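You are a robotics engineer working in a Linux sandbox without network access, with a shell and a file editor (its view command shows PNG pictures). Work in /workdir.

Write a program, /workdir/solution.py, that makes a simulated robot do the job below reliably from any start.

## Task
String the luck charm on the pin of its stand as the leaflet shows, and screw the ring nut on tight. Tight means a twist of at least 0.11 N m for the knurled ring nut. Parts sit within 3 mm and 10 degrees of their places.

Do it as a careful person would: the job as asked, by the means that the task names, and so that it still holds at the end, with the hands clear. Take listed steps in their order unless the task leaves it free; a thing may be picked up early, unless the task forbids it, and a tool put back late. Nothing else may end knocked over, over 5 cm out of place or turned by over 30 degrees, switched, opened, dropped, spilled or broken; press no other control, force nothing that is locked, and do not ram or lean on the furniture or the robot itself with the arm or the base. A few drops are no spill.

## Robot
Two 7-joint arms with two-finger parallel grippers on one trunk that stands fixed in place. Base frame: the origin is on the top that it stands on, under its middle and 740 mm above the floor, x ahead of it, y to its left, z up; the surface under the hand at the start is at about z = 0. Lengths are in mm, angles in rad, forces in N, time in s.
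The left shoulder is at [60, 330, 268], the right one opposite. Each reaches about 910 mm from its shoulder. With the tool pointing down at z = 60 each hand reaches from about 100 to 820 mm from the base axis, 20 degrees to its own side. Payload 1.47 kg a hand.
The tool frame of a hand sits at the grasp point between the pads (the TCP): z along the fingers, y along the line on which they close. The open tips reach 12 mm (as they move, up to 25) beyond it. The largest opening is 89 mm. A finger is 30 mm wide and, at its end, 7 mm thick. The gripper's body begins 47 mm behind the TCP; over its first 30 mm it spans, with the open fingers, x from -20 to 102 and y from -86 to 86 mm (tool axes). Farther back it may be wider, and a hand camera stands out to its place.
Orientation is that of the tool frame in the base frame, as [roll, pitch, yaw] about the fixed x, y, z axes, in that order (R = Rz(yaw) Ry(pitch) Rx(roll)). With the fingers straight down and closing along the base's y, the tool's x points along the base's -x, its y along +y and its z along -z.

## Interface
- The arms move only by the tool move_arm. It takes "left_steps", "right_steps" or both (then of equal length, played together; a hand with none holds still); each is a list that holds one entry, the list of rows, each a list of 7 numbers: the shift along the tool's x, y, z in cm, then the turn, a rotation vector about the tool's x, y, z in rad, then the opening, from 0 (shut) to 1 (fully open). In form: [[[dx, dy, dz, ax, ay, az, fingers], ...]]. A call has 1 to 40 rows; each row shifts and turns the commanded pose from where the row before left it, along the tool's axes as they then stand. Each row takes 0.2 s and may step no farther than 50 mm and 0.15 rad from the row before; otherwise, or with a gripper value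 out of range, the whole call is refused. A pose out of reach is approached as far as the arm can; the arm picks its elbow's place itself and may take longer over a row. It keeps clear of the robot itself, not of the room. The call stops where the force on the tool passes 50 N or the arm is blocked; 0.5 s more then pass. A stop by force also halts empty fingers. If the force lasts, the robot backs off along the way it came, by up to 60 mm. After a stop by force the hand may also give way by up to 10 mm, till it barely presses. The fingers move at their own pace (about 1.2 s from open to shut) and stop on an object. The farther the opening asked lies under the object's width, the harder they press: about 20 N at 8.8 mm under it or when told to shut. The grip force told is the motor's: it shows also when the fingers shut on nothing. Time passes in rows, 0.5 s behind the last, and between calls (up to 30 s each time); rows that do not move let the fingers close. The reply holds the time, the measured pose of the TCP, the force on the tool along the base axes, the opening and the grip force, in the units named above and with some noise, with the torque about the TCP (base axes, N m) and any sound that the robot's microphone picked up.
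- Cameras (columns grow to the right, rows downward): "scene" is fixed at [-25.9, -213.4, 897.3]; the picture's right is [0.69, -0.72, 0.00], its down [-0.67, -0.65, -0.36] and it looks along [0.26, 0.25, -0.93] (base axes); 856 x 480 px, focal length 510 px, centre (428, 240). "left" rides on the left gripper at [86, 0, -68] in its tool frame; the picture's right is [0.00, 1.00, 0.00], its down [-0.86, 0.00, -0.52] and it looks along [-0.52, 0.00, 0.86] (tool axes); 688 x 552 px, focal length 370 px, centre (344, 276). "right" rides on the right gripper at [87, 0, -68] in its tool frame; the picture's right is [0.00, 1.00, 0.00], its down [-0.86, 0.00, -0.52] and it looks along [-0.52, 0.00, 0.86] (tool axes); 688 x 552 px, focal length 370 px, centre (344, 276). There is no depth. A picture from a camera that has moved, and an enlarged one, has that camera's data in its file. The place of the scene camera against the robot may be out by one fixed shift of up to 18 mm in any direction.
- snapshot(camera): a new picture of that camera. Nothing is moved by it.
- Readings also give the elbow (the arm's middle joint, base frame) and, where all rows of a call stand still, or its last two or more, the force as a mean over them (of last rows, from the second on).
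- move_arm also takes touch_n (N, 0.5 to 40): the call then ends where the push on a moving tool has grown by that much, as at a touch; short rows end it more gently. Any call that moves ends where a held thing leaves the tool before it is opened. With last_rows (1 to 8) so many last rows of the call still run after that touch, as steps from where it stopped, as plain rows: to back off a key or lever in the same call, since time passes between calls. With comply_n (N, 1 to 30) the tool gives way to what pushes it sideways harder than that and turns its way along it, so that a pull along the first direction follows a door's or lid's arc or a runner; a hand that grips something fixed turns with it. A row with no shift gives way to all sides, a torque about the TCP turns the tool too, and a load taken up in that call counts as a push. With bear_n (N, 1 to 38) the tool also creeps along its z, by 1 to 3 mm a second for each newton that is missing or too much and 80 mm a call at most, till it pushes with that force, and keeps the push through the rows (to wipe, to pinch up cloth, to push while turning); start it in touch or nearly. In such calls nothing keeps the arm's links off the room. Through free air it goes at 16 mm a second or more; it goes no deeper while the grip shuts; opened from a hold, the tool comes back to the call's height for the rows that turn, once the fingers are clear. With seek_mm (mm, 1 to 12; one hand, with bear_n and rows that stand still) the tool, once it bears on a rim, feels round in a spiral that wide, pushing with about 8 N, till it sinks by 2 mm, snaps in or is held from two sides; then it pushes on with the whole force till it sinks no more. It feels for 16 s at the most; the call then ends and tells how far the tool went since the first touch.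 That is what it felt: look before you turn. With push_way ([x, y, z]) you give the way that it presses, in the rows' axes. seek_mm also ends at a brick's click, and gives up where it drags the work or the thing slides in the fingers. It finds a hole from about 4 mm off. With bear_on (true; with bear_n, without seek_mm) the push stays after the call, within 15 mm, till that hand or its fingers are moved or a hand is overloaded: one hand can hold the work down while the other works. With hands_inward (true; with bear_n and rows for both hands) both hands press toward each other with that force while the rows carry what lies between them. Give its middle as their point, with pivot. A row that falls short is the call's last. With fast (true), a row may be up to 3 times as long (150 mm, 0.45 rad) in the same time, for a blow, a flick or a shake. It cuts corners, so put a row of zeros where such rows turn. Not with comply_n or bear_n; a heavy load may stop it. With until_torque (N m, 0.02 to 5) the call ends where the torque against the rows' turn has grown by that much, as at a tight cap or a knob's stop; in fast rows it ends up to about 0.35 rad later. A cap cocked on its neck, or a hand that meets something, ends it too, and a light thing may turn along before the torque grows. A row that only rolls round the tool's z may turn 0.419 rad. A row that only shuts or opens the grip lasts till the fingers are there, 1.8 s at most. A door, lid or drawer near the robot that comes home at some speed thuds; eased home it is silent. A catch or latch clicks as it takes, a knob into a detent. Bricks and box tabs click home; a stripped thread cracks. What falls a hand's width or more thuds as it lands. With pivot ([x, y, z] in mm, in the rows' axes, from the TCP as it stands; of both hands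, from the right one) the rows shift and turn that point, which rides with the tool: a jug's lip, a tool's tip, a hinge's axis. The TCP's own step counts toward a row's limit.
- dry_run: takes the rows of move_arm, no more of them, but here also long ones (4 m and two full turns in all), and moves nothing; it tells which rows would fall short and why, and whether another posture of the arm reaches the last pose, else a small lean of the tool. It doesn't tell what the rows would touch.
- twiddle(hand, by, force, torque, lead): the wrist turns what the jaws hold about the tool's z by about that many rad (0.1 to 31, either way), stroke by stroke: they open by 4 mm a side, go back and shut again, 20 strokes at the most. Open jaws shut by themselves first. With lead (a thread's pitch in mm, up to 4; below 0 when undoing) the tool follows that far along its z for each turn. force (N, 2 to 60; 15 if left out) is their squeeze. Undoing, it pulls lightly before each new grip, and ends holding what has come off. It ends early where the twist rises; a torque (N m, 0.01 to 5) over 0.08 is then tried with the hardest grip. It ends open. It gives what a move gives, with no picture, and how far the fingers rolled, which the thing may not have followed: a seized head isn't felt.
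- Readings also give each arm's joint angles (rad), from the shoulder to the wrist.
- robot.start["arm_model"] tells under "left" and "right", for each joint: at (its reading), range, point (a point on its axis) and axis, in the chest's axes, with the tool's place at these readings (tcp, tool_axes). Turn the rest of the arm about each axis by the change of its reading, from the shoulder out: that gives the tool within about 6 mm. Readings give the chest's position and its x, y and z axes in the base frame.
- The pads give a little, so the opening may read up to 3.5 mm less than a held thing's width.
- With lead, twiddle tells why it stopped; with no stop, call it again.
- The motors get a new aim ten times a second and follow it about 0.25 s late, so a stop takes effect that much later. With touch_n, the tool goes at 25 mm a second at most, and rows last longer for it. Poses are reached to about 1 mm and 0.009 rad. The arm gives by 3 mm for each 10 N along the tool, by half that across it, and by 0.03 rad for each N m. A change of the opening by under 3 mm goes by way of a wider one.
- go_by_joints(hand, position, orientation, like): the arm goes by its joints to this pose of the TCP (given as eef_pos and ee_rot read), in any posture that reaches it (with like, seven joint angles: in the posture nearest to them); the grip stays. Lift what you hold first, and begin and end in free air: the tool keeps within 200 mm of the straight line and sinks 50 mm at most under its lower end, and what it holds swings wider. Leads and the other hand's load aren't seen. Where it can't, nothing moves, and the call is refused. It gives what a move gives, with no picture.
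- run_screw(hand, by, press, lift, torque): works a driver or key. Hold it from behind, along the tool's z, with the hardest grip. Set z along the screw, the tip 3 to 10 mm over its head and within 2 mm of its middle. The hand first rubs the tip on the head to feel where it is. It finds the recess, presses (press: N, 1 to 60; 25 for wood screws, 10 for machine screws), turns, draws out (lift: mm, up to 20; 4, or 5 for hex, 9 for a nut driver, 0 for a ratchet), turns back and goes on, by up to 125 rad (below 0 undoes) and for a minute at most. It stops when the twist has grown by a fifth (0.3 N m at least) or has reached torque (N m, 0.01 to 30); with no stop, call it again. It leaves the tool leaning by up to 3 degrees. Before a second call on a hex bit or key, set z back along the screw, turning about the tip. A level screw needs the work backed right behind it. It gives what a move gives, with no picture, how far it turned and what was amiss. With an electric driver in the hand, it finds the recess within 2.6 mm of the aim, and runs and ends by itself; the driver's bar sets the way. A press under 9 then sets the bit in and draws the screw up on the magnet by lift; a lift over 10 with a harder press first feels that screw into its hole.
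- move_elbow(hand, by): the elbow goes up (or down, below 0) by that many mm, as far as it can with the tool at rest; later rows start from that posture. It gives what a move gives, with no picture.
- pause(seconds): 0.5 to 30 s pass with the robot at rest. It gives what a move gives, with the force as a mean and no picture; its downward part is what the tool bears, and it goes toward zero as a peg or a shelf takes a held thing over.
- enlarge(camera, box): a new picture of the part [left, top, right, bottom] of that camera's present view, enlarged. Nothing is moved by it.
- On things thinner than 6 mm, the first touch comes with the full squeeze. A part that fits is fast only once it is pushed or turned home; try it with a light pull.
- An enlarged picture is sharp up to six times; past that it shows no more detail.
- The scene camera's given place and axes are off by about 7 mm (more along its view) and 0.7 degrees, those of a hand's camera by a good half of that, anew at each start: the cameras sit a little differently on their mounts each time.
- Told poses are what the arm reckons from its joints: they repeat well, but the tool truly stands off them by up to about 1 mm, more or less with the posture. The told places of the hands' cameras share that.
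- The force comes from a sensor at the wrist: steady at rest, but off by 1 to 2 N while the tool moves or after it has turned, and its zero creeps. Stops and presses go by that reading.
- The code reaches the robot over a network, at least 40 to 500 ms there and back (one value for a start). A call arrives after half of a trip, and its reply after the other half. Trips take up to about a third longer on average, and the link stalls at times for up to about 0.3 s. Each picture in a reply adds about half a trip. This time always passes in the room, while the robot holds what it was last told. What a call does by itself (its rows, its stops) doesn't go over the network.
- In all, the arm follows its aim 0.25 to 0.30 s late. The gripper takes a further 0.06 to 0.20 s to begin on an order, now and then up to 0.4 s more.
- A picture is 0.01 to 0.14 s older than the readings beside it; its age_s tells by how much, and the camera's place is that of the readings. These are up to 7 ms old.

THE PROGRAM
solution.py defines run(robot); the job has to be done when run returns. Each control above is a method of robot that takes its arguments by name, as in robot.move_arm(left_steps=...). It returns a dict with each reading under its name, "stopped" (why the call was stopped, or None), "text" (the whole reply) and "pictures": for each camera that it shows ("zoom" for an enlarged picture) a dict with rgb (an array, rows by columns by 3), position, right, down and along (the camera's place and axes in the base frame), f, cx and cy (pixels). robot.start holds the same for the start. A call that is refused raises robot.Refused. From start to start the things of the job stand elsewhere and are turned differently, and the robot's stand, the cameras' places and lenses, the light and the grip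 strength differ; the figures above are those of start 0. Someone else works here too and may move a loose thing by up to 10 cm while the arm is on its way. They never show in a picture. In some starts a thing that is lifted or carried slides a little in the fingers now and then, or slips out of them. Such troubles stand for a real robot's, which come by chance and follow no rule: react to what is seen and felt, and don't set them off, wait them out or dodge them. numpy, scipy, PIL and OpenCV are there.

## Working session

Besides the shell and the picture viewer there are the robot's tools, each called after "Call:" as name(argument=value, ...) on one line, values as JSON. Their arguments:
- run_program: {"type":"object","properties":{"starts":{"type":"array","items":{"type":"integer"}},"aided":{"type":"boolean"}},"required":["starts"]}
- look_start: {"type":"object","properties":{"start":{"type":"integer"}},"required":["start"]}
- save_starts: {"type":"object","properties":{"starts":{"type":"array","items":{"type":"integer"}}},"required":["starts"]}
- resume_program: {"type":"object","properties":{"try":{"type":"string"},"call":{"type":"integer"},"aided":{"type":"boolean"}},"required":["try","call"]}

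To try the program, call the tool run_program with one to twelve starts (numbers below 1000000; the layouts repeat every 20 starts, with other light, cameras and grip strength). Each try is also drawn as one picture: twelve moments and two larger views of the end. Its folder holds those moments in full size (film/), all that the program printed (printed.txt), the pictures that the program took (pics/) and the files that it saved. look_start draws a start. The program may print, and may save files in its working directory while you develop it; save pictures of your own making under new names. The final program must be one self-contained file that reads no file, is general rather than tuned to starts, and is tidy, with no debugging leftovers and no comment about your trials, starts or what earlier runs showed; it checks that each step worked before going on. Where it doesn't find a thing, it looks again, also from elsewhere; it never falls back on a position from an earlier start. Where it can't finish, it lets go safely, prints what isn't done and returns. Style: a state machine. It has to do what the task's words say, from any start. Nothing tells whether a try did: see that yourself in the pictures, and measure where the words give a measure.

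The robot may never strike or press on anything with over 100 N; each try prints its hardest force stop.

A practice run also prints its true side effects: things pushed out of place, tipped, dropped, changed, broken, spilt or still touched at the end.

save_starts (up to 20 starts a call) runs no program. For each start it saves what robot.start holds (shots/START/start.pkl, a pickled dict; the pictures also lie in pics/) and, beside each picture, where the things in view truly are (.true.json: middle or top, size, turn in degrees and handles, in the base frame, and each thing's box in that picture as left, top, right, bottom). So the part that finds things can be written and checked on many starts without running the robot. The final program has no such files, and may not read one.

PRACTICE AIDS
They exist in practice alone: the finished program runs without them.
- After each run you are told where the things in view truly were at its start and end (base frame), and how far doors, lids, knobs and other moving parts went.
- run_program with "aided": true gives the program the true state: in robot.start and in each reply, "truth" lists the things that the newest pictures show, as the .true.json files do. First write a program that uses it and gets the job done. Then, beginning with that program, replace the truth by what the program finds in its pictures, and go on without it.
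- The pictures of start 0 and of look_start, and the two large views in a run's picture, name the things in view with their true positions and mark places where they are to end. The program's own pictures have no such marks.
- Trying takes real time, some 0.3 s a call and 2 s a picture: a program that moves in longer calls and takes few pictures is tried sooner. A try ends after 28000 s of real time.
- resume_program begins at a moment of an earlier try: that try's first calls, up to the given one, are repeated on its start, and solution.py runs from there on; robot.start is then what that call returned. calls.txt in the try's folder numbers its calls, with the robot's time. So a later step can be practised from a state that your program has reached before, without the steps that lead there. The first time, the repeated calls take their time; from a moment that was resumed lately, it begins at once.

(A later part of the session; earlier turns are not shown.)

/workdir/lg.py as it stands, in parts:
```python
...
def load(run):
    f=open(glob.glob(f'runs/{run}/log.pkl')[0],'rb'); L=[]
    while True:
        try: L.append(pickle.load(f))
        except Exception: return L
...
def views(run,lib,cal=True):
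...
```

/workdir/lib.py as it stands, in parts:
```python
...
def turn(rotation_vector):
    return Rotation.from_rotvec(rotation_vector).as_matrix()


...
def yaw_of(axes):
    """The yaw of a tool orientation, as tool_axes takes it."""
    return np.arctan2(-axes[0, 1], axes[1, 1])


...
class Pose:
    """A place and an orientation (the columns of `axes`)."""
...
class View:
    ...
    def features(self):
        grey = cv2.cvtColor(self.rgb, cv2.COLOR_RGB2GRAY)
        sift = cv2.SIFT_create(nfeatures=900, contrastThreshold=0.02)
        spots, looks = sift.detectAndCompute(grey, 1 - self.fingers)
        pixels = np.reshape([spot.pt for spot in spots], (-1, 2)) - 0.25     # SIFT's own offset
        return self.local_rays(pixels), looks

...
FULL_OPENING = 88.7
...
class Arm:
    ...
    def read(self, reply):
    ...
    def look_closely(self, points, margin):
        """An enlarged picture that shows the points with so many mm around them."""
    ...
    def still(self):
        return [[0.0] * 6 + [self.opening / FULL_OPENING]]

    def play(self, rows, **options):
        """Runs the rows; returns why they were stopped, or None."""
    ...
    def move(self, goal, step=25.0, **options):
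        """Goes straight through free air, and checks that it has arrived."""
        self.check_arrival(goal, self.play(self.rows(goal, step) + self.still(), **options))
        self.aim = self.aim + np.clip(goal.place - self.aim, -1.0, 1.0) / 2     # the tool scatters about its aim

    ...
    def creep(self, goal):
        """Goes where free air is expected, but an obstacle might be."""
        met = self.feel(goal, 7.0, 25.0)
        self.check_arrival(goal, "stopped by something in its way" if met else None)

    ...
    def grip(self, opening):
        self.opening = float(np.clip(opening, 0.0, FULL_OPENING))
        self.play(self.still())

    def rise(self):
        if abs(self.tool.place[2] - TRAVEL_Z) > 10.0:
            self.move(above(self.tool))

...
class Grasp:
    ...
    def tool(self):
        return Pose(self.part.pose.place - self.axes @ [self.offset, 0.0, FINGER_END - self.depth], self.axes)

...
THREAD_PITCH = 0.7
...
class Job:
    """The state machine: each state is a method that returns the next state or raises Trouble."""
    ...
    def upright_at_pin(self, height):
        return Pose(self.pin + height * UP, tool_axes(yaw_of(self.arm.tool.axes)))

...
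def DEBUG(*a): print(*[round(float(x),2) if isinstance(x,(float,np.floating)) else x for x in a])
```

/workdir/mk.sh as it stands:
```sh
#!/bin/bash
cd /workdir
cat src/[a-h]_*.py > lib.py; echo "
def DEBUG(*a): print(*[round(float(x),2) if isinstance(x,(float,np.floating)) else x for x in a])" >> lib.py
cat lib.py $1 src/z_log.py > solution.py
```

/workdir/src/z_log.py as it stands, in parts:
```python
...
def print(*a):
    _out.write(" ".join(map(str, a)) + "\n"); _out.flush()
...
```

View /workdir/v/m.png

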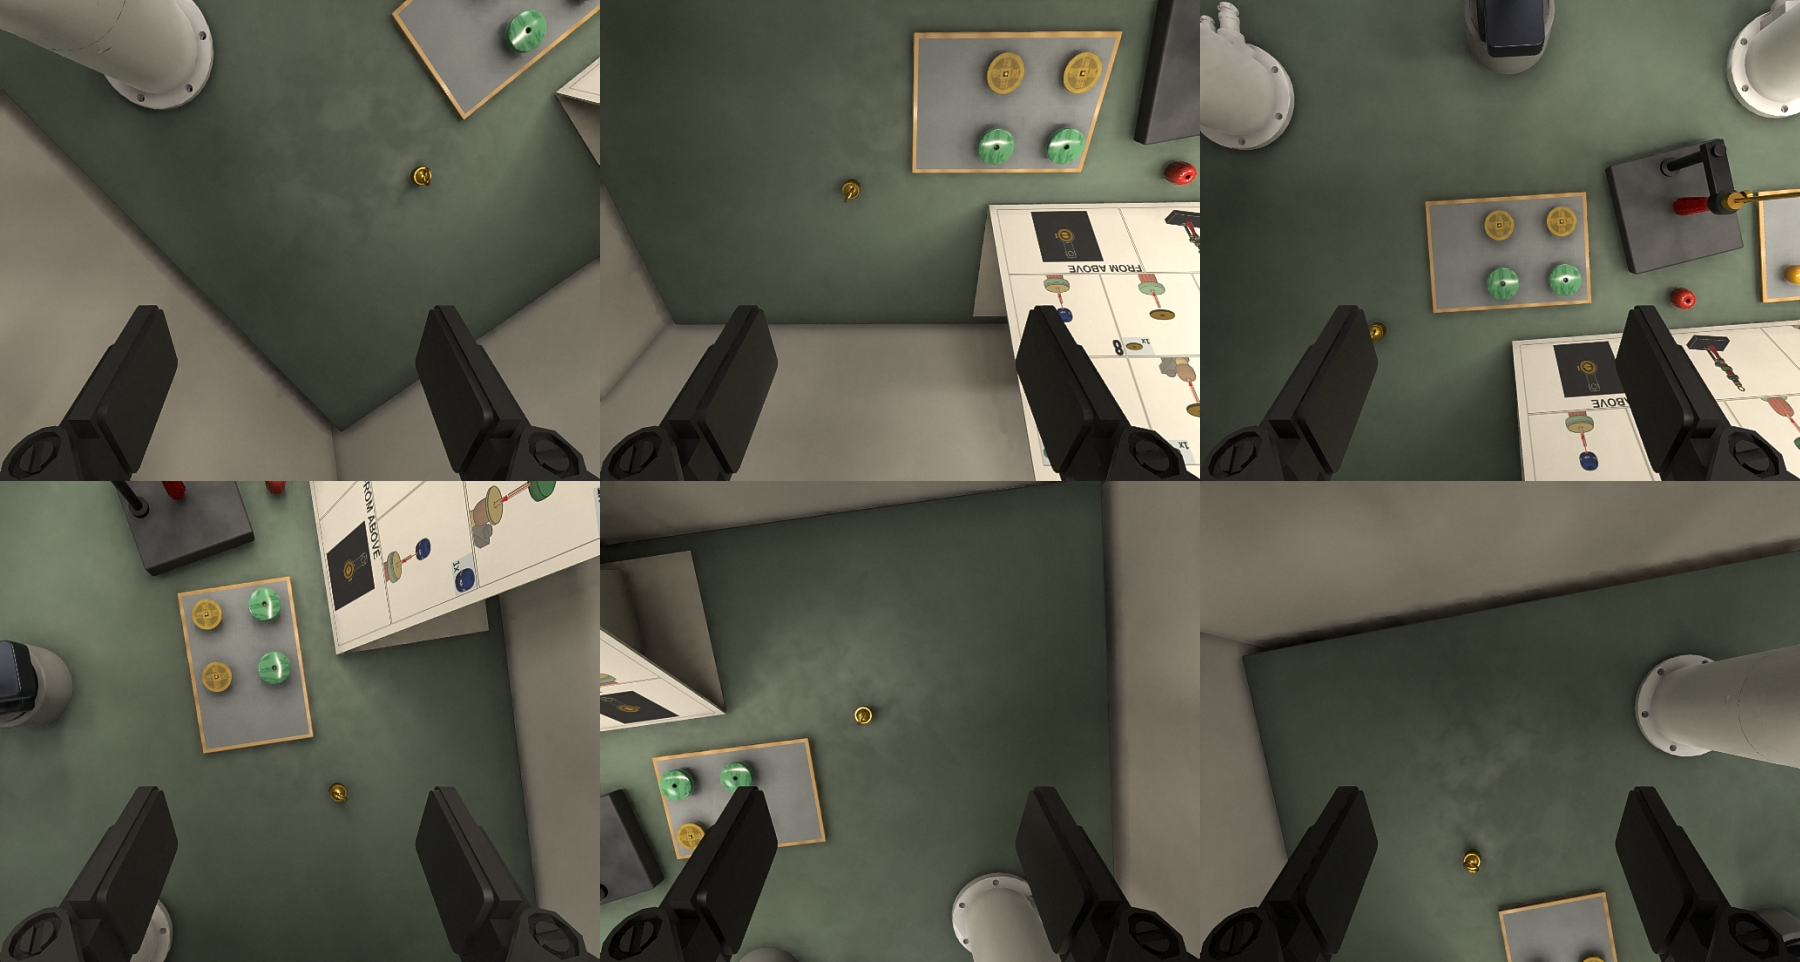

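```bash
cd /workdir && cat > t_cal.py <<'E'
import lg,lib,numpy as np,glob,sys,cv2
from itertools import combinations
from scipy.optimize import least_squares
from lib import *
def cal(views,verbose=False):
    matcher = cv2.BFMatcher(); pairs=[]
    for a, b in combinations(views, 2):
        good = [(best.queryIdx, best.trainIdx) for best, second in matcher.knnMatch(a.features[1], b.features[1], 2) if best.distance < 0.7 * second.distance]
        if good:
            in_a, in_b = np.transpose(good); pairs.append((a, b, a.features[0][in_a], b.features[0][in_b]))
    def misses(x,cat=True):
        error, found = Pose(x[:3], turn(x[3:])), []
        for a, b, rays_a, rays_b in pairs:
            pose_a, pose_b = a.told @ error, b.told @ error
            rays_b = rays_b @ pose_b.axes.T
            plane_a = np.cross(pose_b.place - pose_a.place, rays_a @ pose_a.axes.T)
            plane_b = np.cross(pose_b.place - pose_a.place, rays_b)
            found.append(a.f * (plane_a * rays_b).sum(1) / np.sqrt((plane_a ** 2 + plane_b ** 2).sum(1)))
        return np.concatenate(found) if cat else found
    x = np.zeros(6)
    for pixels in (4.0, 1.0, 0.4):
        r = least_squares(misses, x, loss="cauchy", f_scale=pixels, x_scale=[1.0] * 3 + [0.003] * 3); x=r.x
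    sd=np.sqrt(np.diag(np.linalg.inv(r.jac.T@r.jac)))*0.25
    print(x[:3],np.degrees(x[3:]),np.sum(abs(misses(x))<.5),len(misses(x)),'sd',sd[:3],np.degrees(sd[3:]),[len(v.features[0]) for v in views],[int((abs(m)<.5).sum()) for m in misses(x,False)])
for run in sorted(glob.glob('runs/01[01]*')):
    L,A,V=lg.views(run[5:],lib,cal=False)
    for h in A:
        S=[v for v in V if v.hand==h and v.kind=='snapshot'][:6]
        if len(S)==6: print(run[5:],h[0],end=' '); cal(S)
E
python3 t_cal.py
```

```text
010_start12 l [-1.82  1.89 -1.72] [ 0.11  0.31 -0.11] 142 485 sd [0.27 0.28 0.2 ] [0.04 0.04 0.03] [512, 463, 353, 392, 375, 542] [6, 5, 6, 12, 18, 18, 25, 8, 5, 16, 2, 1, 6, 5, 9]
010_start12 r [-2.13  1.27 -2.11] [-0.27  0.4   0.31] 229 513 sd [0.21 0.21 0.22] [0.03 0.03 0.02] [299, 417, 275, 422, 344, 152] [18, 0, 9, 28, 17, 8, 50, 24, 1, 32, 4, 1, 25, 6, 6]
010_start14 l [3.62 2.41 4.25] [ 0.09 -0.02 -0.33] 319 944 sd [0.11 0.16 0.09] [0.02 0.02 0.02] [497, 744, 707, 768, 545, 201] [5, 6, 6, 11, 29, 82, 93, 2, 1, 55, 6, 3, 5, 8, 7]
010_start14 r [-0.67  2.15  4.8 ] [ 0.09 -0.07  0.26] 201 677 sd [0.15 0.21 0.14] [0.03 0.02 0.02] [581, 720, 630, 686, 624, 301] [4, 4, 6, 6, 25, 36, 58, 5, 0, 34, 2, 2, 8, 1, 10]
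010_start17 l [-1.75 -0.59 -5.19] [-0.06  0.28  0.31] 206 612 sd [0.18 0.2  0.17] [0.03 0.02 0.02] [421, 630, 411, 626, 542, 157] [4, 5, 5, 17, 13, 32, 57, 12, 3, 24, 2, 1, 26, 1, 4]
010_start17 r [ 2.39  3.03 -1.04] [ 0.11 -0.12  0.06] 308 739 sd [0.2  0.19 0.13] [0.02 0.03 0.02] [437, 637, 430, 675, 543, 285] [12, 8, 8, 19, 39, 27, 70, 19, 5, 32, 4, 5, 32, 14, 14]
010_start18 l [-2.02  3.29 -0.56] [ 0.14 -0.17  0.16] 353 811 sd [0.11 0.13 0.1 ] [0.02 0.02 0.02] [550, 659, 572, 641, 690, 281] [21, 13, 5, 40, 37, 63, 83, 13, 6, 44, 8, 1, 9, 1, 9]
010_start18 r [ 1.83 -1.37  1.63] [-0.11 -0.05 -0.2 ] 179 472 sd [0.33 0.35 0.16] [0.05 0.05 0.02] [361, 600, 637, 698, 408, 218] [5, 0, 1, 9, 13, 33, 55, 4, 4, 32, 1, 3, 8, 5, 6]
010_start2 l [-1.68  2.61 -0.52] [-0.14  0.14  0.1 ] 324 747 sd [0.13 0.15 0.16] [0.02 0.02 0.02] [475, 656, 383, 607, 612, 301] [15, 10, 16, 37, 40, 23, 42, 35, 4, 31, 10, 3, 31, 12, 15]
010_start2 r [ 1.53 -2.02 -2.81] [ 0.65 -0.43 -0.06] 217 558 sd [0.24 0.25 0.15] [0.03 0.03 0.02] [294, 442, 422, 566, 435, 208] [17, 10, 9, 12, 21, 27, 51, 5, 7, 9, 1, 5, 18, 11, 14]
011_start20 l [-1.49 -2.86  5.01] [ 0.19 -0.    0.25] 238 634 sd [0.18 0.21 0.13] [0.03 0.03 0.02] [353, 582, 484, 662, 491, 191] [7, 3, 8, 7, 14, 39, 64, 11, 7, 41, 8, 3, 11, 5, 10]
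011_start20 r [ 2.05 -0.21  4.58] [ 0.17 -0.03  0.26] 353 933 sd [0.13 0.14 0.11] [0.02 0.02 0.02] [529, 714, 584, 723, 698, 283] [24, 6, 5, 39, 55, 50, 83, 12, 6, 39, 3, 5, 10, 3, 13]
011_start21 l [ 1.46 -2.63  0.11] [-0.1  -0.25  0.1 ] 235 621 sd [0.21 0.26 0.12] [0.03 0.03 0.02] [447, 628, 580, 730, 501, 369] [8, 1, 1, 9, 17, 60, 53, 3, 3, 43, 6, 2, 14, 8, 7]
011_start21 r [ 1.77  2.19 -9.12] [-0.25 -0.48  0.59] 248 625 sd [0.15 0.2  0.15] [0.03 0.02 0.02] [532, 631, 458, 613, 543, 273] [17, 0, 7, 19, 36, 35, 54, 12, 4, 36, 3, 1, 8, 2, 14]
011_start24 l [-2.08 -0.62 -4.62] [-0.02  0.11  0.11] 208 675 sd [0.17 0.18 0.16] [0.03 0.02 0.02] [386, 621, 471, 614, 412, 182] [8, 2, 2, 18, 22, 35, 50, 7, 2, 26, 3, 5, 11, 5, 12]
011_start24 r [-0.5  -0.19  8.01] [-0.14 -0.5   0.05] 193 576 sd [0.19 0.21 0.16] [0.03 0.03 0.02] [347, 543, 412, 534, 460, 196] [14, 6, 5, 15, 28, 31, 36, 2, 5, 25, 7, 2, 4, 1, 12]
011_start27 l [ 0.8  -1.46 -3.61] [-0.46  0.04  0.13] 120 418 sd [0.22 0.3  0.17] [0.04 0.03 0.03] [370, 383, 647, 611, 296, 323] [2, 1, 0, 13, 6, 25, 33, 1, 1, 16, 8, 2, 4, 2, 6]
011_start27 r [-4.79  3.19 -2.36] [0.09 0.28 0.04] 250 765 sd [0.11 0.16 0.11] [0.03 0.02 0.02] [700, 671, 634, 714, 676, 453] [17, 5, 2, 8, 39, 60, 72, 0, 1, 25, 4, 3, 3, 3, 8]
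011_start29 r [ 0.8  -0.05 -0.58] [ 0.03  0.05 -0.12] 62 273 sd [0.33 0.47 0.25] [0.05 0.04 0.07] [110, 266, 320, 302, 83, 59] [0, 0, 1, 2, 3, 18, 9, 2, 0, 18, 4, 1, 1, 1, 2]
011_start30 l [1.49 2.84 2.21] [-0.1   0.41 -0.02] 346 850 sd [0.12 0.18 0.09] [0.03 0.02 0.02] [375, 761, 674, 792, 608, 201] [8, 5, 4, 10, 38, 75, 99, 5, 5, 63, 9, 5, 8, 5, 7]
011_start30 r [ 0.7   4.12 -0.7 ] [ 0.26 -0.23 -0.07] 180 627 sd [0.2  0.26 0.15] [0.04 0.03 0.03] [682, 660, 675, 701, 662, 362] [5, 2, 5, 11, 25, 38, 46, 0, 1, 23, 8, 1, 7, 4, 4]
```

```bash
cd /workdir && cat > src/x_torque.py <<'E'

_survey = Job.survey
def survey(self):
    self.finished = 0; s = _survey(self); self.finished = 7; return s
Job.survey = survey
_withdraw = Job.withdraw
def withdraw(self):
    arm = self.arm
    def truth():
        arm.look_closely(self.pin, 60); T = self.robot.T
        n, s = T['knurled ring nut'][0], T['stringing stand'][0]
        return 'nut %s %s stand %s %s' % (n['yaw'], n['centre'], s['yaw'], s['centre'])
    def slow(opening, step, n, limit):
        arm.creep(self.upright_at_pin(18.0))
        if arm.joints[6] > 1.6 and arm.side < 0 or arm.joints[6] < -1.6 and arm.side > 0: arm.play([[0, 0, 0, 0, 0, -0.3, arm.opening / FULL_OPENING]] * 5); arm.move(self.upright_at_pin(18.0))
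        arm.play(arm.still() * 3); t0 = arm.torque[2]
        arm.grip(opening); arm.play(arm.still() * 3); y0 = yaw_of(arm.tool.axes); out = []
        DEBUG('TORQUE before', opening, arm.torque[2] - t0, truth())
        for i in range(n):
            arm.play([[0, 0, 0, 0, 0, step / 2, arm.opening / FULL_OPENING]] * 2); a = arm.torque[2] - t0
            arm.read(self.robot.pause(seconds=2.0))
            out.append('%.0f:%.2f/%.2f' % ((y0 - yaw_of(arm.tool.axes)) * 1000, a, arm.torque[2] - t0))
            if abs(arm.torque[2] - t0) > limit: break
        DEBUG('TORQUE', *out)
        DEBUG('TORQUE after', truth())
        arm.grip(34.0)
        DEBUG('TORQUE open', truth())
    if not self.wanted:
        slow(0.0, 0.03, 10, 0.2)
        slow(2.0, 0.015, 20, 0.2)
        for tq in (0.17, 0.2, 0.25, 0.3, 0.35, 0.4, 0.5, 0.65):
            arm.creep(self.upright_at_pin(18.0))
            r = self.robot.twiddle(hand=arm.name, by=3.0, torque=tq, lead=THREAD_PITCH); arm.read(r)
            DEBUG('TORQUE twiddle', tq, r['fingers rolled'], r['strokes'], r['stopped'], r.get('heard'), truth())
        arm.grip(34.0); arm.rise()
    return _withdraw(self)
Job.withdraw = withdraw
E
./mk.sh src/x_torque.py
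```

```text
(no output)
```

Call:
run_program(starts=[21,24,27], aided=true)

```text
start 21: the program ran to its end; ended at 624 s after 176 calls; force stops 0; side effects: none; picture: runs/012_start21/film.png
truly, at the start (base frame, mm): stringing stand middle [210.0, -61.0, 106.0], turned -95.0 degrees; rosewood bead middle [332.0, -105.0, 9.0], turned 29.0 degrees; large brass coin middle [235.0, -200.0, 19.0], turned -90.0 degrees; jade disc middle [305.0, -200.0, 23.0], turned -90.0 degrees; lacquer bead middle [264.0, 266.0, 13.0], turned -35.0 degrees; jade disc middle [305.0, -275.0, 23.0], turned -90.0 degrees; large brass coin middle [235.0, -275.0, 19.0], turned -90.0 degrees; porcelain bead middle [272.0, 121.0, 17.0], turned -115.0 degrees; knurled ring nut middle [162.0, -214.0, 19.0], turned -85.0 degrees; luck charm leaflet middle [473.0, -69.0, 133.0], turned -91.0 degrees; amber bead middle [307.0, 82.0, 18.0], turned -89.0 degrees; bead board middle [270.0, 146.0, 4.0], turned -89.0 degrees; coin board middle [270.0, -265.0, 11.0], turned -90.0 degrees; onyx bead middle [234.0, 210.0, 17.0], turned -89.0 degrees
truly, at the end (base frame, mm): stringing stand middle [210.0, -61.0, 106.0], turned -95.0 degrees; rosewood bead middle [332.0, -105.0, 9.0], turned 29.0 degrees; large brass coin middle [235.0, -200.0, 19.0], turned -90.0 degrees; jade disc middle [305.0, -200.0, 23.0], turned -90.0 degrees; lacquer bead middle [264.0, 266.0, 13.0], turned -35.0 degrees; jade disc middle [305.0, -275.0, 23.0], turned -90.0 degrees; large brass coin middle [235.0, -275.0, 19.0], turned -90.0 degrees; porcelain bead middle [272.0, 121.0, 17.0], turned -115.0 degrees; knurled ring nut middle [210.0, -61.0, 221.0], turned -51.0 degrees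; onyx bead middle [234.0, 210.0, 17.0], turned -89.0 degrees; coin board middle [270.0, -265.0, 11.0], turned -90.0 degrees; bead board middle [270.0, 146.0, 4.0], turned -89.0 degrees; amber bead middle [307.0, 82.0, 18.0], turned -89.0 degrees; luck charm leaflet middle [473.0, -69.0, 133.0], turned -91.0 degrees

start 24: the program ran to its end; ended at 544 s after 171 calls; force stops 0; side effects: none; picture: runs/012_start24/film.png
truly, at the start (base frame, mm): stringing stand middle [239.0, -16.0, 106.0], turned -96.0 degrees; rosewood bead middle [204.0, 208.0, 17.0], turned -104.0 degrees; large brass coin middle [235.0, -150.0, 19.0], turned -90.0 degrees; jade disc middle [305.0, -150.0, 23.0], turned -90.0 degrees; lacquer bead middle [297.0, 263.0, 21.0], turned -119.0 degrees; jade disc middle [305.0, -225.0, 23.0], turned -90.0 degrees; large brass coin middle [235.0, -225.0, 19.0], turned -90.0 degrees; porcelain bead middle [349.0, 75.0, 9.0], turned 36.0 degrees; knurled ring nut middle [353.0, -2.0, 19.0], turned -69.0 degrees; luck charm leaflet middle [480.0, -15.0, 133.0], turned -90.0 degrees; coin board middle [270.0, -215.0, 11.0], turned -90.0 degrees; amber bead middle [301.0, 165.0, 18.0], turned -77.0 degrees; bead board middle [253.0, 221.0, 4.0], turned -77.0 degrees; onyx bead middle [204.0, 277.0, 17.0], turned -77.0 degrees
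truly, at the end (base frame, mm): stringing stand middle [239.0, -15.0, 106.0], turned -96.0 degrees; rosewood bead middle [204.0, 208.0, 17.0], turned -104.0 degrees; large brass coin middle [235.0, -150.0, 19.0], turned -90.0 degrees; jade disc middle [305.0, -150.0, 23.0], turned -90.0 degrees; lacquer bead middle [297.0, 263.0, 21.0], turned -119.0 degrees; jade disc middle [305.0, -225.0, 23.0], turned -90.0 degrees; large brass coin middle [235.0, -225.0, 19.0], turned -90.0 degrees; porcelain bead middle [349.0, 75.0, 9.0], turned 36.0 degrees; knurled ring nut middle [239.0, -15.0, 221.0], turned -49.0 degrees; onyx bead middle [204.0, 277.0, 17.0], turned -77.0 degrees; bead board middle [253.0, 221.0, 4.0], turned -77.0 degrees; coin board middle [270.0, -215.0, 11.0], turned -90.0 degrees; amber bead middle [301.0, 165.0, 18.0], turned -77.0 degrees; luck charm leaflet middle [480.0, -15.0, 133.0], turned -90.0 degrees

start 27: the program ran to its end; ended at 623 s after 172 calls; force stops 0; side effects: none; picture: runs/012_start27/film.png
truly, at the start (base frame, mm): stringing stand middle [189.0, -124.0, 106.0], turned -93.0 degrees; rosewood bead middle [77.0, -17.0, 9.0], turned -108.0 degrees; large brass coin middle [185.0, -250.0, 19.0], turned -90.0 degrees; jade disc middle [255.0, -250.0, 23.0], turned -90.0 degrees; lacquer bead middle [337.0, 164.0, 13.0], turned 123.0 degrees; jade disc middle [255.0, -325.0, 23.0], turned -90.0 degrees; large brass coin middle [185.0, -325.0, 19.0], turned -90.0 degrees; porcelain bead middle [317.0, 248.0, 9.0], turned -9.0 degrees; knurled ring nut middle [272.0, -403.0, 27.0], turned 141.0 degrees; luck charm leaflet middle [419.0, -108.0, 133.0], turned -91.0 degrees; amber bead middle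 [238.0, 34.0, 18.0], turned -90.0 degrees; bead board middle [203.0, 99.0, 4.0], turned -90.0 degrees; coin board middle [220.0, -315.0, 11.0], turned -90.0 degrees
truly, at the end (base frame, mm): stringing stand middle [178.0, -130.0, 106.0], turned -113.0 degrees; rosewood bead middle [77.0, -17.0, 9.0], turned -108.0 degrees; large brass coin middle [184.0, -254.0, 19.0], turned -89.0 degrees; jade disc middle [254.0, -253.0, 23.0], turned -89.0 degrees; lacquer bead middle [337.0, 164.0, 13.0], turned 123.0 degrees; jade disc middle [255.0, -328.0, 23.0], turned -89.0 degrees; large brass coin middle [185.0, -329.0, 19.0], turned -89.0 degrees; porcelain bead middle [317.0, 248.0, 9.0], turned -9.0 degrees; knurled ring nut middle [178.0, -130.0, 221.0], turned -161.0 degrees; coin board middle [219.0, -319.0, 11.0], turned -89.0 degrees; bead board middle [203.0, 99.0, 4.0], turned -90.0 degrees; amber bead middle [238.0, 34.0, 18.0], turned -90.0 degrees; luck charm leaflet middle [419.0, -108.0, 133.0], turned -91.0 degrees
```

```bash
cd /workdir && for s in 21 24 27; do echo == $s; grep -E "TORQUE|twiddle|Setb" runs/012_start$s/out.txt | grep -v "'by': 3.0" | cut -c1-420; done
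```

```text
== 21
   #65 174s twiddle r 0 {'by': 15.0, 'torque': 0.17, 'lead': 0.7} [210.1, -60.8, 229.0] F [0.1, 0.1, 0.0] T 0.01 w 32.6 0.0 [ 0.2 -0.8  0.7  2.5  0.5  1.3  1.8] ['fingers rolled: 14.992', 'strokes: 6']
   #67 234s twiddle r 0 {'by': 15.0, 'torque': 0.17, 'lead': 0.7} [209.7, -60.7, 229.1] F [0.7, 0.1, -0.3] T 0.0 w 32.6 0.1 [ 0.4 -0.7  0.6  2.5  0.4  1.2  1.2] ['fingers rolled: 14.992', 'strokes: 6']
   #69 273s twiddle r 0 {'by': 15.0, 'torque': 0.17, 'lead': 0.7} [210.3, -60.7, 230.1] F [-0.7, -0.2, 0.2] T -0.01 w 32.6 0.0 [ 0.2 -0.7  0.7  2.5  0.5  1.3  1.8] ['fingers rolled: 7.522', 'strokes: 5', 'stopped: the twist at the wrist rose to the torque asked for']
TORQUE before 0.0 0.0 nut -50.0 [210.0, -61.0, 221.0] stand -95.0 [210.0, -61.0, 106.0]
TORQUE 22:0.14/0.11 50:0.13/0.10 87:0.12/0.10 115:0.11/0.04 143:0.11/0.06 176:0.11/0.03 204:0.12/0.07 230:0.16/0.12 263:0.17/0.11 291:0.19/0.15
TORQUE after nut -50.0 [210.0, -61.0, 221.0] stand -95.0 [210.0, -61.0, 106.0]
TORQUE open nut -50.0 [210.0, -61.0, 221.0] stand -95.0 [210.0, -61.0, 106.0]
TORQUE before 2.0 0.06 nut -50.0 [210.0, -61.0, 221.0] stand -95.0 [210.0, -61.0, 106.0]
TORQUE 3:0.19/0.15 19:0.22/0.14 35:0.20/0.16 -6232:0.19/0.15 -6217:0.18/0.14 -6202:0.17/0.13 -6186:0.16/0.14 -6171:0.15/0.12 -6156:0.15/0.11 -6138:0.13/0.11 -6128:0.13/0.11 -6110:0.13/0.10 -6093:0.11/0.08 -6075:0.10/0.08 -6063:0.10/0.07 -6046:0.08/0.07 -6032:0.07/0.03 -6018:0.06/0.00 -6006:0.07/0.03 -5990:0.07/0.05
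TORQUE after nut -50.0 [210.0, -61.0, 221.0] stand -95.0 [210.0, -61.0, 106.0]
TORQUE open nut -50.0 [210.0, -61.0, 221.0] stand -95.0 [210.0, -61.0, 106.0]
TORQUE twiddle 0.17 0.04 2 the twist at the wrist rose to the torque asked for None nut -50.0 [210.0, -61.0, 221.0] stand -95.0 [210.0, -61.0, 106.0]
TORQUE twiddle 0.2 0.31 2 the twist at the wrist rose to the torque asked for None nut -50.0 [210.0, -61.0, 221.0] stand -95.0 [210.0, -61.0, 106.0]
TORQUE twiddle 0.25 3.0 3 None None nut -50.0 [210.0, -61.0, 221.0] stand -95.0 [210.0, -61.0, 106.0]
TORQUE twiddle 0.3 3.0 3 None None nut -50.0 [210.0, -61.0, 221.0] stand -95.0 [210.0, -61.0, 106.0]
TORQUE twiddle 0.35 3.0 2 None None nut -51.0 [210.0, -61.0, 221.0] stand -95.0 [210.0, -61.0, 106.0]
TORQUE twiddle 0.4 2.3 4 it turns too hard, or the strokes slip, at about 0.20 N m None nut -51.0 [210.0, -61.0, 221.0] stand -95.0 [210.0, -61.0, 106.0]
TORQUE twiddle 0.5 3.0 3 None None nut -51.0 [210.0, -61.0, 221.0] stand -95.0 [210.0, -61.0, 106.0]
TORQUE twiddle 0.65 3.0 3 None None nut -51.0 [210.0, -61.0, 221.0] stand -95.0 [210.0, -61.0, 106.0]
== 24
   #62 141s twiddle r 0 {'by': 15.0, 'torque': 0.17, 'lead': 0.7} [239.2, -14.4, 230.9] F [0.4, -2.3, -0.2] T 0.0 w 32.6 0.1 [ 0.4 -0.4  0.5  2.4  0.2  1.1  0.5] ['fingers rolled: 14.992', 'strokes: 6']
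   #64 194s twiddle r 0 {'by': 15.0, 'torque': 0.17, 'lead': 0.7} [239.0, -15.3, 230.5] F [-0.3, 1.3, 0.1] T -0.01 w 32.6 0.0 [ 0.  -0.6  0.9  2.4  0.5  1.2  2.7] ['fingers rolled: 14.992', 'strokes: 6']
   #66 240s twiddle r 0 {'by': 15.0, 'torque': 0.17, 'lead': 0.7} [239.5, -14.8, 231.3] F [0.3, -1.4, 0.2] T 0.01 w 32.6 0.1 [ 0.6 -0.4  0.5  2.4  0.2  1.1  0.4] ['fingers rolled: 7.662', 'strokes: 5', 'stopped: the twist at the wrist rose to the torque asked for']
TORQUE before 0.0 -0.03 nut -47.0 [239.0, -16.0, 221.0] stand -96.0 [239.0, -16.0, 106.0]
TORQUE 22:0.15/0.09 54:0.16/0.10 82:0.19/0.12 111:0.13/0.09 143:0.16/0.08 169:0.14/0.11 201:0.14/0.11 232:0.10/0.09 265:0.11/0.02 295:0.12/0.07
TORQUE after nut -49.0 [239.0, -16.0, 221.0] stand -96.0 [239.0, -16.0, 106.0]
TORQUE open nut -49.0 [239.0, -16.0, 221.0] stand -96.0 [239.0, -16.0, 106.0]
TORQUE before 2.0 -0.01 nut -49.0 [239.0, -15.0, 221.0] stand -96.0 [239.0, -16.0, 106.0]
TORQUE 11:0.06/0.02 27:0.07/0.00 42:0.13/0.06 60:0.16/0.08 70:0.15/0.10 85:0.18/0.13 100:0.19/0.14 114:0.15/0.14 128:0.20/0.13 143:0.20/0.11 158:0.22/0.12 172:0.23/0.15 192:0.19/0.16 207:0.20/0.16 -6064:0.18/0.15 -6050:0.19/0.16 -6033:0.16/0.13 -6017:0.16/0.12 -6003:0.14/0.12 -5984:0.13/0.11
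TORQUE after nut -49.0 [239.0, -15.0, 221.0] stand -96.0 [239.0, -15.0, 106.0]
TORQUE open nut -49.0 [239.0, -15.0, 221.0] stand -96.0 [239.0, -15.0, 106.0]
TORQUE twiddle 0.17 0.04 2 the twist at the wrist rose to the torque asked for None nut -49.0 [239.0, -15.0, 221.0] stand -96.0 [239.0, -15.0, 106.0]
TORQUE twiddle 0.2 0.3 2 the twist at the wrist rose to the torque asked for None nut -49.0 [239.0, -15.0, 221.0] stand -96.0 [239.0, -15.0, 106.0]
TORQUE twiddle 0.25 3.0 3 None None nut -49.0 [239.0, -15.0, 221.0] stand -96.0 [239.0, -15.0, 106.0]
TORQUE twiddle 0.3 3.0 3 None None nut -49.0 [239.0, -15.0, 221.0] stand -96.0 [239.0, -15.0, 106.0]
TORQUE twiddle 0.35 3.0 3 None None nut -49.0 [239.0, -15.0, 221.0] stand -96.0 [239.0, -15.0, 106.0]
TORQUE twiddle 0.4 3.0 2 None None nut -49.0 [239.0, -15.0, 221.0] stand -96.0 [239.0, -15.0, 106.0]
TORQUE twiddle 0.5 3.0 3 None None nut -49.0 [239.0, -15.0, 221.0] stand -96.0 [239.0, -15.0, 106.0]
TORQUE twiddle 0.65 3.0 3 None None nut -49.0 [239.0, -15.0, 221.0] stand -96.0 [239.0, -15.0, 106.0]
== 27
   #62 162s twiddle r 0 {'by': 15.0, 'torque': 0.17, 'lead': 0.7} [189.7, -124.7, 228.2] F [3.2, -4.6, -0.8] T -0.01 w 32.8 0.0 [ 0.3 -1.   0.5  2.7  0.4  1.4  0.6] ['fingers rolled: 14.992', 'strokes: 6']
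   #64 215s twiddle r 0 {'by': 15.0, 'torque': 0.17, 'lead': 0.7} [188.9, -124.8, 229.3] F [-3.3, 5.3, 0.8] T 0.01 w 32.8 0.0 [-0.1 -1.3  0.7  2.6  0.7  1.6  2.7] ['fingers rolled: 14.992', 'strokes: 6']
   #66 286s twiddle r 0 {'by': 15.0, 'torque': 0.17, 'lead': 0.7} [189.1, -125.0, 227.9] F [2.9, -5.3, -0.8] T -0.03 w 33.2 0.1 [ 0.6 -0.9  0.4  2.7  0.3  1.3  0.7] ['fingers rolled: 10.716', 'strokes: 8', 'stopped: the twist at the wrist rose to the torque asked for']
TORQUE before 0.0 0.07 nut -142.0 [189.0, -125.0, 221.0] stand -94.0 [189.0, -125.0, 106.0]
TORQUE -6255:0.18/0.09 -6229:0.14/0.12 -6197:0.13/0.11 -6164:0.13/0.10 -6136:0.10/0.09 -6105:0.09/0.07 -6077:0.06/0.03 -6044:0.08/0.06 -6014:0.04/-0.05 -5984:0.04/0.03
TORQUE after nut -142.0 [189.0, -125.0, 221.0] stand -94.0 [189.0, -125.0, 106.0]
TORQUE open nut -142.0 [189.0, -125.0, 221.0] stand -94.0 [189.0, -125.0, 106.0]
TORQUE before 2.0 -0.02 nut -142.0 [189.0, -125.0, 221.0] stand -94.0 [189.0, -125.0, 106.0]
TORQUE 16:0.05/0.04 28:0.05/0.04 44:0.05/0.03 54:0.07/0.01 74:0.07/0.01 89:0.10/0.04 102:0.11/0.02 119:0.12/0.07 138:0.09/0.02 145:0.08/0.05 164:0.09/0.03 177:0.11/0.08 195:0.13/0.12 210:0.07/0.05 222:0.08/0.08 239:0.09/0.06 253:0.06/0.05 265:0.08/0.07 285:0.08/0.07 299:0.08/0.06
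TORQUE after nut -142.0 [189.0, -125.0, 221.0] stand -94.0 [189.0, -125.0, 106.0]
TORQUE open nut -142.0 [189.0, -125.0, 221.0] stand -94.0 [189.0, -125.0, 106.0]
TORQUE twiddle 0.17 0.02 2 the twist at the wrist rose to the torque asked for None nut -142.0 [189.0, -125.0, 221.0] stand -94.0 [189.0, -125.0, 106.0]
TORQUE twiddle 0.2 3.0 3 None None nut -142.0 [189.0, -125.0, 221.0] stand -94.0 [189.0, -125.0, 106.0]
TORQUE twiddle 0.25 3.0 2 None None nut -142.0 [189.0, -125.0, 221.0] stand -94.0 [189.0, -125.0, 106.0]
TORQUE twiddle 0.3 3.0 3 None None nut -143.0 [188.0, -125.0, 221.0] stand -94.0 [188.0, -125.0, 106.0]
TORQUE twiddle 0.35 3.0 3 None None nut -143.0 [188.0, -125.0, 221.0] stand -94.0 [188.0, -125.0, 106.0]
TORQUE twiddle 0.4 3.0 3 None None nut -144.0 [187.0, -126.0, 221.0] stand -96.0 [187.0, -126.0, 106.0]
TORQUE twiddle 0.5 3.0 3 None None nut -148.0 [183.0, -128.0, 221.0] stand -99.0 [183.0, -128.0, 106.0]
TORQUE twiddle 0.65 3.0 3 None None nut -161.0 [178.0, -130.0, 221.0] stand -113.0 [178.0, -130.0, 106.0]
```

```bash
cd /workdir && python3 -c "
import lg,glob
for run in sorted(glob.glob('runs/0*')):
  try: L=lg.load(run[5:])
  except Exception as e: continue
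  if not any(n=='twiddle' for n,*_ in L): continue
  print(run); last=None; on=False
  for i,(n,k,r,t) in enumerate(L):
    if n=='twiddle': on=True; print('   ',i,k,r.get('fingers rolled'),r.get('strokes'),r['stopped'])
    if not on: continue
    T=[(x['name'][:8],x['yaw'],x['centre'][2]) for x in (r.get('truth') or []) if 'nut' in x['name'] or 'stand' in x['name'] or 'porc' in x['name']]
    if T and T!=last: print('   ',i,n,T); last=T
  " | head -120; grep -h TORQUE runs/011*/out.txt
```

```text
runs/009_start12
    564 {'hand': 'right', 'by': 25.0, 'force': 15.0, 'torque': 0.16, 'lead': 0.7} 5.061 2 the grip shut on nothing
    564 twiddle [('stringin', -95.0, 106.0), ('porcelai', -138.0, 193.0), ('knurled ', 28.0, 11.0)]
    565 enlarge [('stringin', -95.0, 106.0), ('porcelai', -138.0, 193.0), ('knurled ', -152.0, 11.0)]
runs/009_start15
    591 {'hand': 'right', 'by': 25.0, 'force': 15.0, 'torque': 0.16, 'lead': 0.7} 3.84 2 the grip shut on nothing
    591 twiddle [('stringin', -88.0, 106.0), ('porcelai', 142.0, 193.0), ('knurled ', 82.0, 8.0)]
runs/010_start12
    97 {'hand': 'right', 'by': 25.0, 'force': 15.0, 'torque': 0.16, 'lead': 0.7} 20.071 7 None
    97 twiddle [('stringin', -95.0, 106.0), ('porcelai', -85.0, 9.0), ('knurled ', -30.0, 223.0)]
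    99 {'hand': 'right', 'by': 25.0, 'force': 15.0, 'torque': 0.16, 'lead': 0.7} 15.708 6 None
    99 twiddle [('stringin', -95.0, 106.0), ('porcelai', -85.0, 9.0), ('knurled ', 149.0, 221.0)]
    101 {'hand': 'right', 'by': 25.0, 'force': 15.0, 'torque': 0.16, 'lead': 0.7} 3.386 4 the twist at the wrist rose to the torque asked for
    101 twiddle [('stringin', -95.0, 106.0), ('porcelai', -85.0, 9.0), ('knurled ', 84.0, 221.0)]
    104 move_arm [('stringin', -95.0, 106.0), ('porcelai', -85.0, 9.0), ('knurled ', 80.0, 221.0)]
runs/010_start14
    97 {'hand': 'right', 'by': 25.0, 'force': 15.0, 'torque': 0.16, 'lead': 0.7} 18.5 7 None
    97 twiddle [('stringin', -92.0, 106.0), ('porcelai', 132.0, 17.0), ('knurled ', 171.0, 223.0)]
    99 {'hand': 'right', 'by': 25.0, 'force': 15.0, 'torque': 0.16, 'lead': 0.7} 15.708 6 None
    99 twiddle [('stringin', -92.0, 106.0), ('porcelai', 132.0, 17.0), ('knurled ', -11.0, 221.0)]
    101 {'hand': 'right', 'by': 25.0, 'force': 15.0, 'torque': 0.16, 'lead': 0.7} 2.496 3 the twist at the wrist rose to the torque asked for
    101 twiddle [('stringin', -92.0, 106.0), ('porcelai', 132.0, 17.0), ('knurled ', -168.0, 221.0)]
runs/010_start17
    97 {'hand': 'left', 'by': 25.0, 'force': 15.0, 'torque': 0.16, 'lead': 0.7} 15.708 6 None
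    97 twiddle [('stringin', -179.0, 106.0), ('porcelai', -175.0, 9.0), ('knurled ', -166.0, 223.0)]
    99 {'hand': 'left', 'by': 25.0, 'force': 15.0, 'torque': 0.16, 'lead': 0.7} 15.708 6 None
    99 twiddle [('stringin', -179.0, 106.0), ('porcelai', -175.0, 9.0), ('knurled ', 12.0, 221.0)]
    101 {'hand': 'left', 'by': 25.0, 'force': 15.0, 'torque': 0.16, 'lead': 0.7} 5.498 4 the twist at the wrist rose to the torque asked for
    101 twiddle [('stringin', -179.0, 106.0), ('porcelai', -175.0, 9.0), ('knurled ', 56.0, 221.0)]
runs/010_start18
    107 {'hand': 'right', 'by': 25.0, 'force': 15.0, 'torque': 0.16, 'lead': 0.7} 16.755 6 None
    107 twiddle [('stringin', -109.0, 106.0), ('porcelai', 29.0, 9.0), ('knurled ', 30.0, 223.0)]
    109 {'hand': 'right', 'by': 25.0, 'force': 15.0, 'torque': 0.16, 'lead': 0.7} 15.708 6 None
    109 twiddle [('stringin', -109.0, 106.0), ('porcelai', 29.0, 9.0), ('knurled ', -151.0, 221.0)]
    111 {'hand': 'right', 'by': 25.0, 'force': 15.0, 'torque': 0.16, 'lead': 0.7} 2.409 4 the twist at the wrist rose to the torque asked for
    111 twiddle [('stringin', -109.0, 106.0), ('porcelai', 29.0, 9.0), ('knurled ', 74.0, 221.0)]
runs/010_start2
    138 {'hand': 'right', 'by': 25.0, 'force': 15.0, 'torque': 0.16, 'lead': 0.7} 15.708 6 None
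    138 twiddle [('stringin', -74.0, 106.0), ('porcelai', -173.0, 17.0), ('knurled ', 54.0, 223.0)]
    140 {'hand': 'right', 'by': 25.0, 'force': 15.0, 'torque': 0.16, 'lead': 0.7} 15.533 6 None
    140 twiddle [('stringin', -74.0, 106.0), ('porcelai', -173.0, 17.0), ('knurled ', -110.0, 221.0)]
    142 {'hand': 'right', 'by': 25.0, 'force': 15.0, 'torque': 0.16, 'lead': 0.7} 5.306 4 the twist at the wrist rose to the torque asked for
    142 twiddle [('stringin', -74.0, 106.0), ('porcelai', -173.0, 17.0), ('knurled ', -45.0, 221.0)]
    147 move_arm [('stringin', -74.0, 106.0), ('porcelai', -173.0, 17.0), ('knurled ', -46.0, 221.0)]
runs/011_start21
    350 {'hand': 'right', 'by': 15.0, 'torque': 0.17, 'lead': 0.7} 14.992 6 None
    350 twiddle [('stringin', -95.0, 106.0), ('porcelai', -141.0, 193.0), ('knurled ', 171.0, 223.0)]
    352 {'hand': 'right', 'by': 15.0, 'torque': 0.17, 'lead': 0.7} 14.992 6 None
    352 twiddle [('stringin', -95.0, 106.0), ('porcelai', -141.0, 193.0), ('knurled ', 32.0, 221.0)]
    354 {'hand': 'right', 'by': 15.0, 'torque': 0.17, 'lead': 0.7} 7.767 5 the twist at the wrist rose to the torque asked for
    354 twiddle [('stringin', -95.0, 106.0), ('porcelai', -142.0, 193.0), ('knurled ', -82.0, 221.0)]
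    360 move_arm [('stringin', -95.0, 106.0), ('porcelai', -142.0, 193.0), ('knurled ', -83.0, 221.0)]
    364 move_arm [('stringin', -95.0, 106.0), ('porcelai', -142.0, 193.0), ('knurled ', -84.0, 221.0)]
    368 move_arm [('stringin', -95.0, 106.0), ('porcelai', -142.0, 193.0), ('knurled ', -85.0, 221.0)]
    373 move_arm [('stringin', -95.0, 106.0), ('porcelai', -142.0, 193.0), ('knurled ', -86.0, 221.0)]
    375 move_arm [('stringin', -95.0, 106.0), ('porcelai', -143.0, 193.0), ('knurled ', -86.0, 221.0)]
runs/011_start24
    306 {'hand': 'right', 'by': 15.0, 'torque': 0.17, 'lead': 0.7} 14.992 6 None
    306 twiddle [('stringin', -96.0, 106.0), ('porcelai', 49.0, 193.0), ('knurled ', 172.0, 223.0)]
    308 {'hand': 'right', 'by': 15.0, 'torque': 0.17, 'lead': 0.7} 14.992 6 None
    308 twiddle [('stringin', -96.0, 106.0), ('porcelai', 49.0, 193.0), ('knurled ', 32.0, 221.0)]
    310 {'hand': 'right', 'by': 15.0, 'torque': 0.17, 'lead': 0.7} 7.784 5 the twist at the wrist rose to the torque asked for
    310 twiddle [('stringin', -96.0, 106.0), ('porcelai', 49.0, 193.0), ('knurled ', -79.0, 221.0)]
    318 move_arm [('stringin', -96.0, 106.0), ('porcelai', 49.0, 193.0), ('knurled ', -80.0, 221.0)]
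    319 move_arm [('stringin', -96.0, 106.0), ('porcelai', 48.0, 193.0), ('knurled ', -80.0, 221.0)]
    321 move_arm [('stringin', -96.0, 106.0), ('porcelai', 48.0, 193.0), ('knurled ', -81.0, 221.0)]
    324 move_arm [('stringin', -96.0, 106.0), ('porcelai', 48.0, 193.0), ('knurled ', -82.0, 221.0)]
    328 move_arm [('stringin', -96.0, 106.0), ('porcelai', 48.0, 193.0), ('knurled ', -83.0, 221.0)]
runs/011_start27
    339 {'hand': 'right', 'by': 15.0, 'torque': 0.17, 'lead': 0.7} 14.992 6 None
    339 twiddle [('stringin', -93.0, 106.0), ('porcelai', 10.0, 193.0), ('knurled ', 75.0, 223.0)]
    341 {'hand': 'right', 'by': 15.0, 'torque': 0.17, 'lead': 0.7} 14.992 6 None
    341 twiddle [('stringin', -93.0, 106.0), ('porcelai', 10.0, 193.0), ('knurled ', -64.0, 221.0)]
    343 {'hand': 'right', 'by': 15.0, 'torque': 0.17, 'lead': 0.7} 8.919 5 the twist at the wrist rose to the torque asked for
    343 twiddle [('stringin', -93.0, 106.0), ('porcelai', 10.0, 193.0), ('knurled ', -178.0, 221.0)]
    350 move_arm [('stringin', -93.0, 106.0), ('porcelai', 9.0, 193.0), ('knurled ', -178.0, 221.0)]
    351 move_arm [('stringin', -93.0, 106.0), ('porcelai', 9.0, 193.0), ('knurled ', -179.0, 221.0)]
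    355 move_arm [('stringin', -93.0, 106.0), ('porcelai', 9.0, 193.0), ('knurled ', -180.0, 221.0)]
    356 move_arm [('stringin', -93.0, 106.0), ('porcelai', 9.0, 193.0), ('knurled ', 180.0, 221.0)]
    358 move_arm [('stringin', -93.0, 106.0), ('porcelai', 9.0, 193.0), ('knurled ', 179.0, 221.0)]
    362 move_arm [('stringin', -93.0, 106.0), ('porcelai', 9.0, 193.0), ('knurled ', 178.0, 221.0)]
runs/011_start30
    361 {'hand': 'right', 'by': 15.0, 'torque': 0.17, 'lead': 0.7} 14.992 6 None
    361 twiddle [('stringin', 18.0, 106.0), ('porcelai', 14.0, 193.0), ('knurled ', -39.0, 223.0)]
    363 {'hand': 'right', 'by': 15.0, 'torque': 0.17, 'lead': 0.7} 14.992 6 None
    363 twiddle [('stringin', 18.0, 106.0), ('porcelai', 14.0, 193.0), ('knurled ', -179.0, 221.0)]
    365 {'hand': 'right', 'by': 15.0, 'torque': 0.17, 'lead': 0.7} 7.906 5 the twist at the wrist rose to the torque asked for
    365 twiddle [('stringin', 18.0, 106.0), ('porcelai', 14.0, 193.0), ('knurled ', 70.0, 221.0)]
    372 move_arm [('stringin', 18.0, 106.0), ('porcelai', 14.0, 193.0), ('knurled ', 69.0, 221.0)]
    378 move_arm [('stringin', 18.0, 106.0), ('porcelai', 14.0, 193.0), ('knurled ', 68.0, 221.0)]
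    385 move_arm [('stringin', 18.0, 106.0), ('porcelai', 13.0, 193.0), ('knurled ', 67.0, 221.0)]
runs/012_start21
    65 {'hand': 'right', 'by': 15.0, 'torque': 0.17, 'lead': 0.7} 14.992 6 None
    65 twiddle [('stringin', -95.0, 106.0), ('porcelai', -115.0, 17.0), ('knurled ', 171.0, 223.0)]
    67 {'hand': 'right', 'by': 15.0, 'torque': 0.17, 'lead': 0.7} 14.992 6 None
    67 twiddle [('stringin', -95.0, 106.0), ('porcelai', -115.0, 17.0), ('knurled ', 31.0, 221.0)]
    69 {'hand': 'right', 'by': 15.0, 'torque': 0.17, 'lead': 0.7} 7.522 5 the twist at the wrist rose to the torque asked for
    69 twiddle [('stringin', -95.0, 106.0), ('porcelai', -115.0, 17.0), ('knurled ', -50.0, 221.0)]
    151 {'hand': 'right', 'by': 3.0, 'torque': 0.17, 'lead': 0.7} 0.035 2 the twist at the wrist rose to the torque asked for
    154 {'hand': 'right', 'by': 3.0, 'torque': 0.2, 'lead': 0.7} 0.314 2 the twist at the wrist rose to the torque asked for
    157 {'hand': 'right', 'by': 3.0, 'torque': 0.25, 'lead': 0.7} 3.002 3 None
    160 {'hand': 'right', 'by': 3.0, 'torque': 0.3, 'lead': 0.7} 3.002 3 None
    163 {'hand': 'right', 'by': 3.0, 'torque': 0.35, 'lead': 0.7} 3.002 2 None
    163 twiddle [('stringin', -95.0, 106.0), ('porcelai', -115.0, 17.0), ('knurled ', -51.0, 221.0)]
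    166 {'hand': 'right', 'by': 3.0, 'torque': 0.4, 'lead': 0.7} 2.304 4 it turns too hard, or the strokes slip, at about 0.20 N m
    169 {'hand': 'right', 'by': 3.0, 'torque': 0.5, 'lead': 0.7} 3.002 3 None
    172 {'hand': 'right', 'by': 3.0, 'torque': 0.65, 'lead': 0.7} 3.002 3 None
runs/012_start24
    62 {'hand': 'right', 'by': 15.0, 'torque': 0.17, 'lead': 0.7} 14.992 6 None
    62 twiddle [('stringin', -96.0, 106.0), ('porcelai', 36.0, 9.0), ('knurled ', 172.0, 223.0)]
    64 {'hand': 'right', 'by': 15.0, 'torque': 0.17, 'lead': 0.7} 14.992 6 None
    64 twiddle [('stringin', -96.0, 106.0), ('porcelai', 36.0, 9.0), ('knurled ', 32.0, 221.0)]
    66 {'hand': 'right', 'by': 15.0, 'torque': 0.17, 'lead': 0.7} 7.662 5 the twist at the wrist rose to the torque asked for
    66 twiddle [('stringin', -96.0, 106.0), ('porcelai', 36.0, 9.0), ('knurled ', -47.0, 221.0)]
    74 move_arm [('stringin', -96.0, 106.0), ('porcelai', 36.0, 9.0), ('knurled ', -48.0, 221.0)]
    76 move_arm [('stringin', -96.0, 106.0), ('porcelai', 36.0, 9.0), ('knurled ', -49.0, 221.0)]
    146 {'hand': 'right', 'by': 3.0, 'torque': 0.17, 'lead': 0.7} 0.035 2 the twist at the wrist rose to the torque asked for
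    149 {'hand': 'right', 'by': 3.0, 'torque': 0.2, 'lead': 0.7} 0.297 2 the twist at the wrist rose to the torque asked for
    152 {'hand': 'right', 'by': 3.0, 'torque': 0.25, 'lead': 0.7} 3.002 3 None
    155 {'hand': 'right', 'by': 3.0, 'torque': 0.3, 'lead': 0.7} 3.002 3 None
TORQUE 7:0.09 14:0.08 21:0.09 28:0.09 35:0.07 47:0.09 54:0.09 61:0.09 70:0.08 77:0.08 84:0.08 94:0.09 101:0.09 108:0.09 117:0.09 124:0.07
TORQUE 0:0.00 11:0.09 18:0.08 25:0.06 32:0.07 42:0.10 50:0.07 57:0.09 67:0.09 74:0.10 81:0.08 90:0.08 100:0.08 107:0.09 114:0.09 121:0.08
TORQUE 7:0.03 16:0.05 23:0.04 30:0.06 37:0.05 44:0.02 51:0.02 61:0.05 70:0.06 77:0.03 84:0.07 91:0.03 101:0.04 108:0.03 117:0.04 124:0.03
TORQUE 7:0.07 14:0.07 22:0.07 30:0.05 37:0.06 44:0.06 51:0.06 58:0.06 67:0.04 74:0.07 86:0.04 95:0.06 102:0.04 111:0.03 117:0.06 125:0.08
```

```bash
cd /workdir && grep -n twiddle runs/011_start21/calls.txt runs/011_start27/calls.txt | cut -c1-200; cat > solution.py <<'E'
import numpy as np
def run(robot):
    out=open('out.txt','w')
    def P(*a): print(*a,file=out,flush=True)
    def tr(r): return [(t['name'][:4],t['yaw']) for t in r.get('truth') or [] if 'nut' in t['name'] or 'stand' in t['name'] or 'porc' in t['name']]
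    def mv(rows,**k): return robot.move_arm(right_steps=[rows],**k)
    P(list(robot.start))
    r=mv([[0]*6+[0.37]]*3); t0=r['right_wrist_torque'][2]; P(tr(r),t0)
    o=0.02
    r=mv([[0]*6+[o]]*4); y0=r['right_ee_rot'][2]; P(tr(r),r['right_wrist_torque'],r['right_grip_force'])
    for step,n in ((-0.04,30),(0.04,45)):
        for i in range(n):
            r=mv([[0,0,0,0,0,step/2,o]]*2); a=r['right_wrist_torque'][2]
            q=robot.pause(seconds=1.5)
            P('%.1f'%np.degrees((y0-r['right_ee_rot'][2]+np.pi)%(2*np.pi)-np.pi),a,q['right_wrist_torque'][2],tr(r),r['right_ft_force'],r['right_grip_force'],r['right_width'],r.get('heard') or '')
E
```

```text
runs/011_start21/calls.txt:350:350 700.2 s twiddle
runs/011_start21/calls.txt:352:352 760.5 s twiddle
runs/011_start21/calls.txt:354:354 800.4 s twiddle
runs/011_start27/calls.txt:339:339 601.9 s twiddle
runs/011_start27/calls.txt:341:341 655.1 s twiddle
runs/011_start27/calls.txt:343:343 704.8 s twiddle
```

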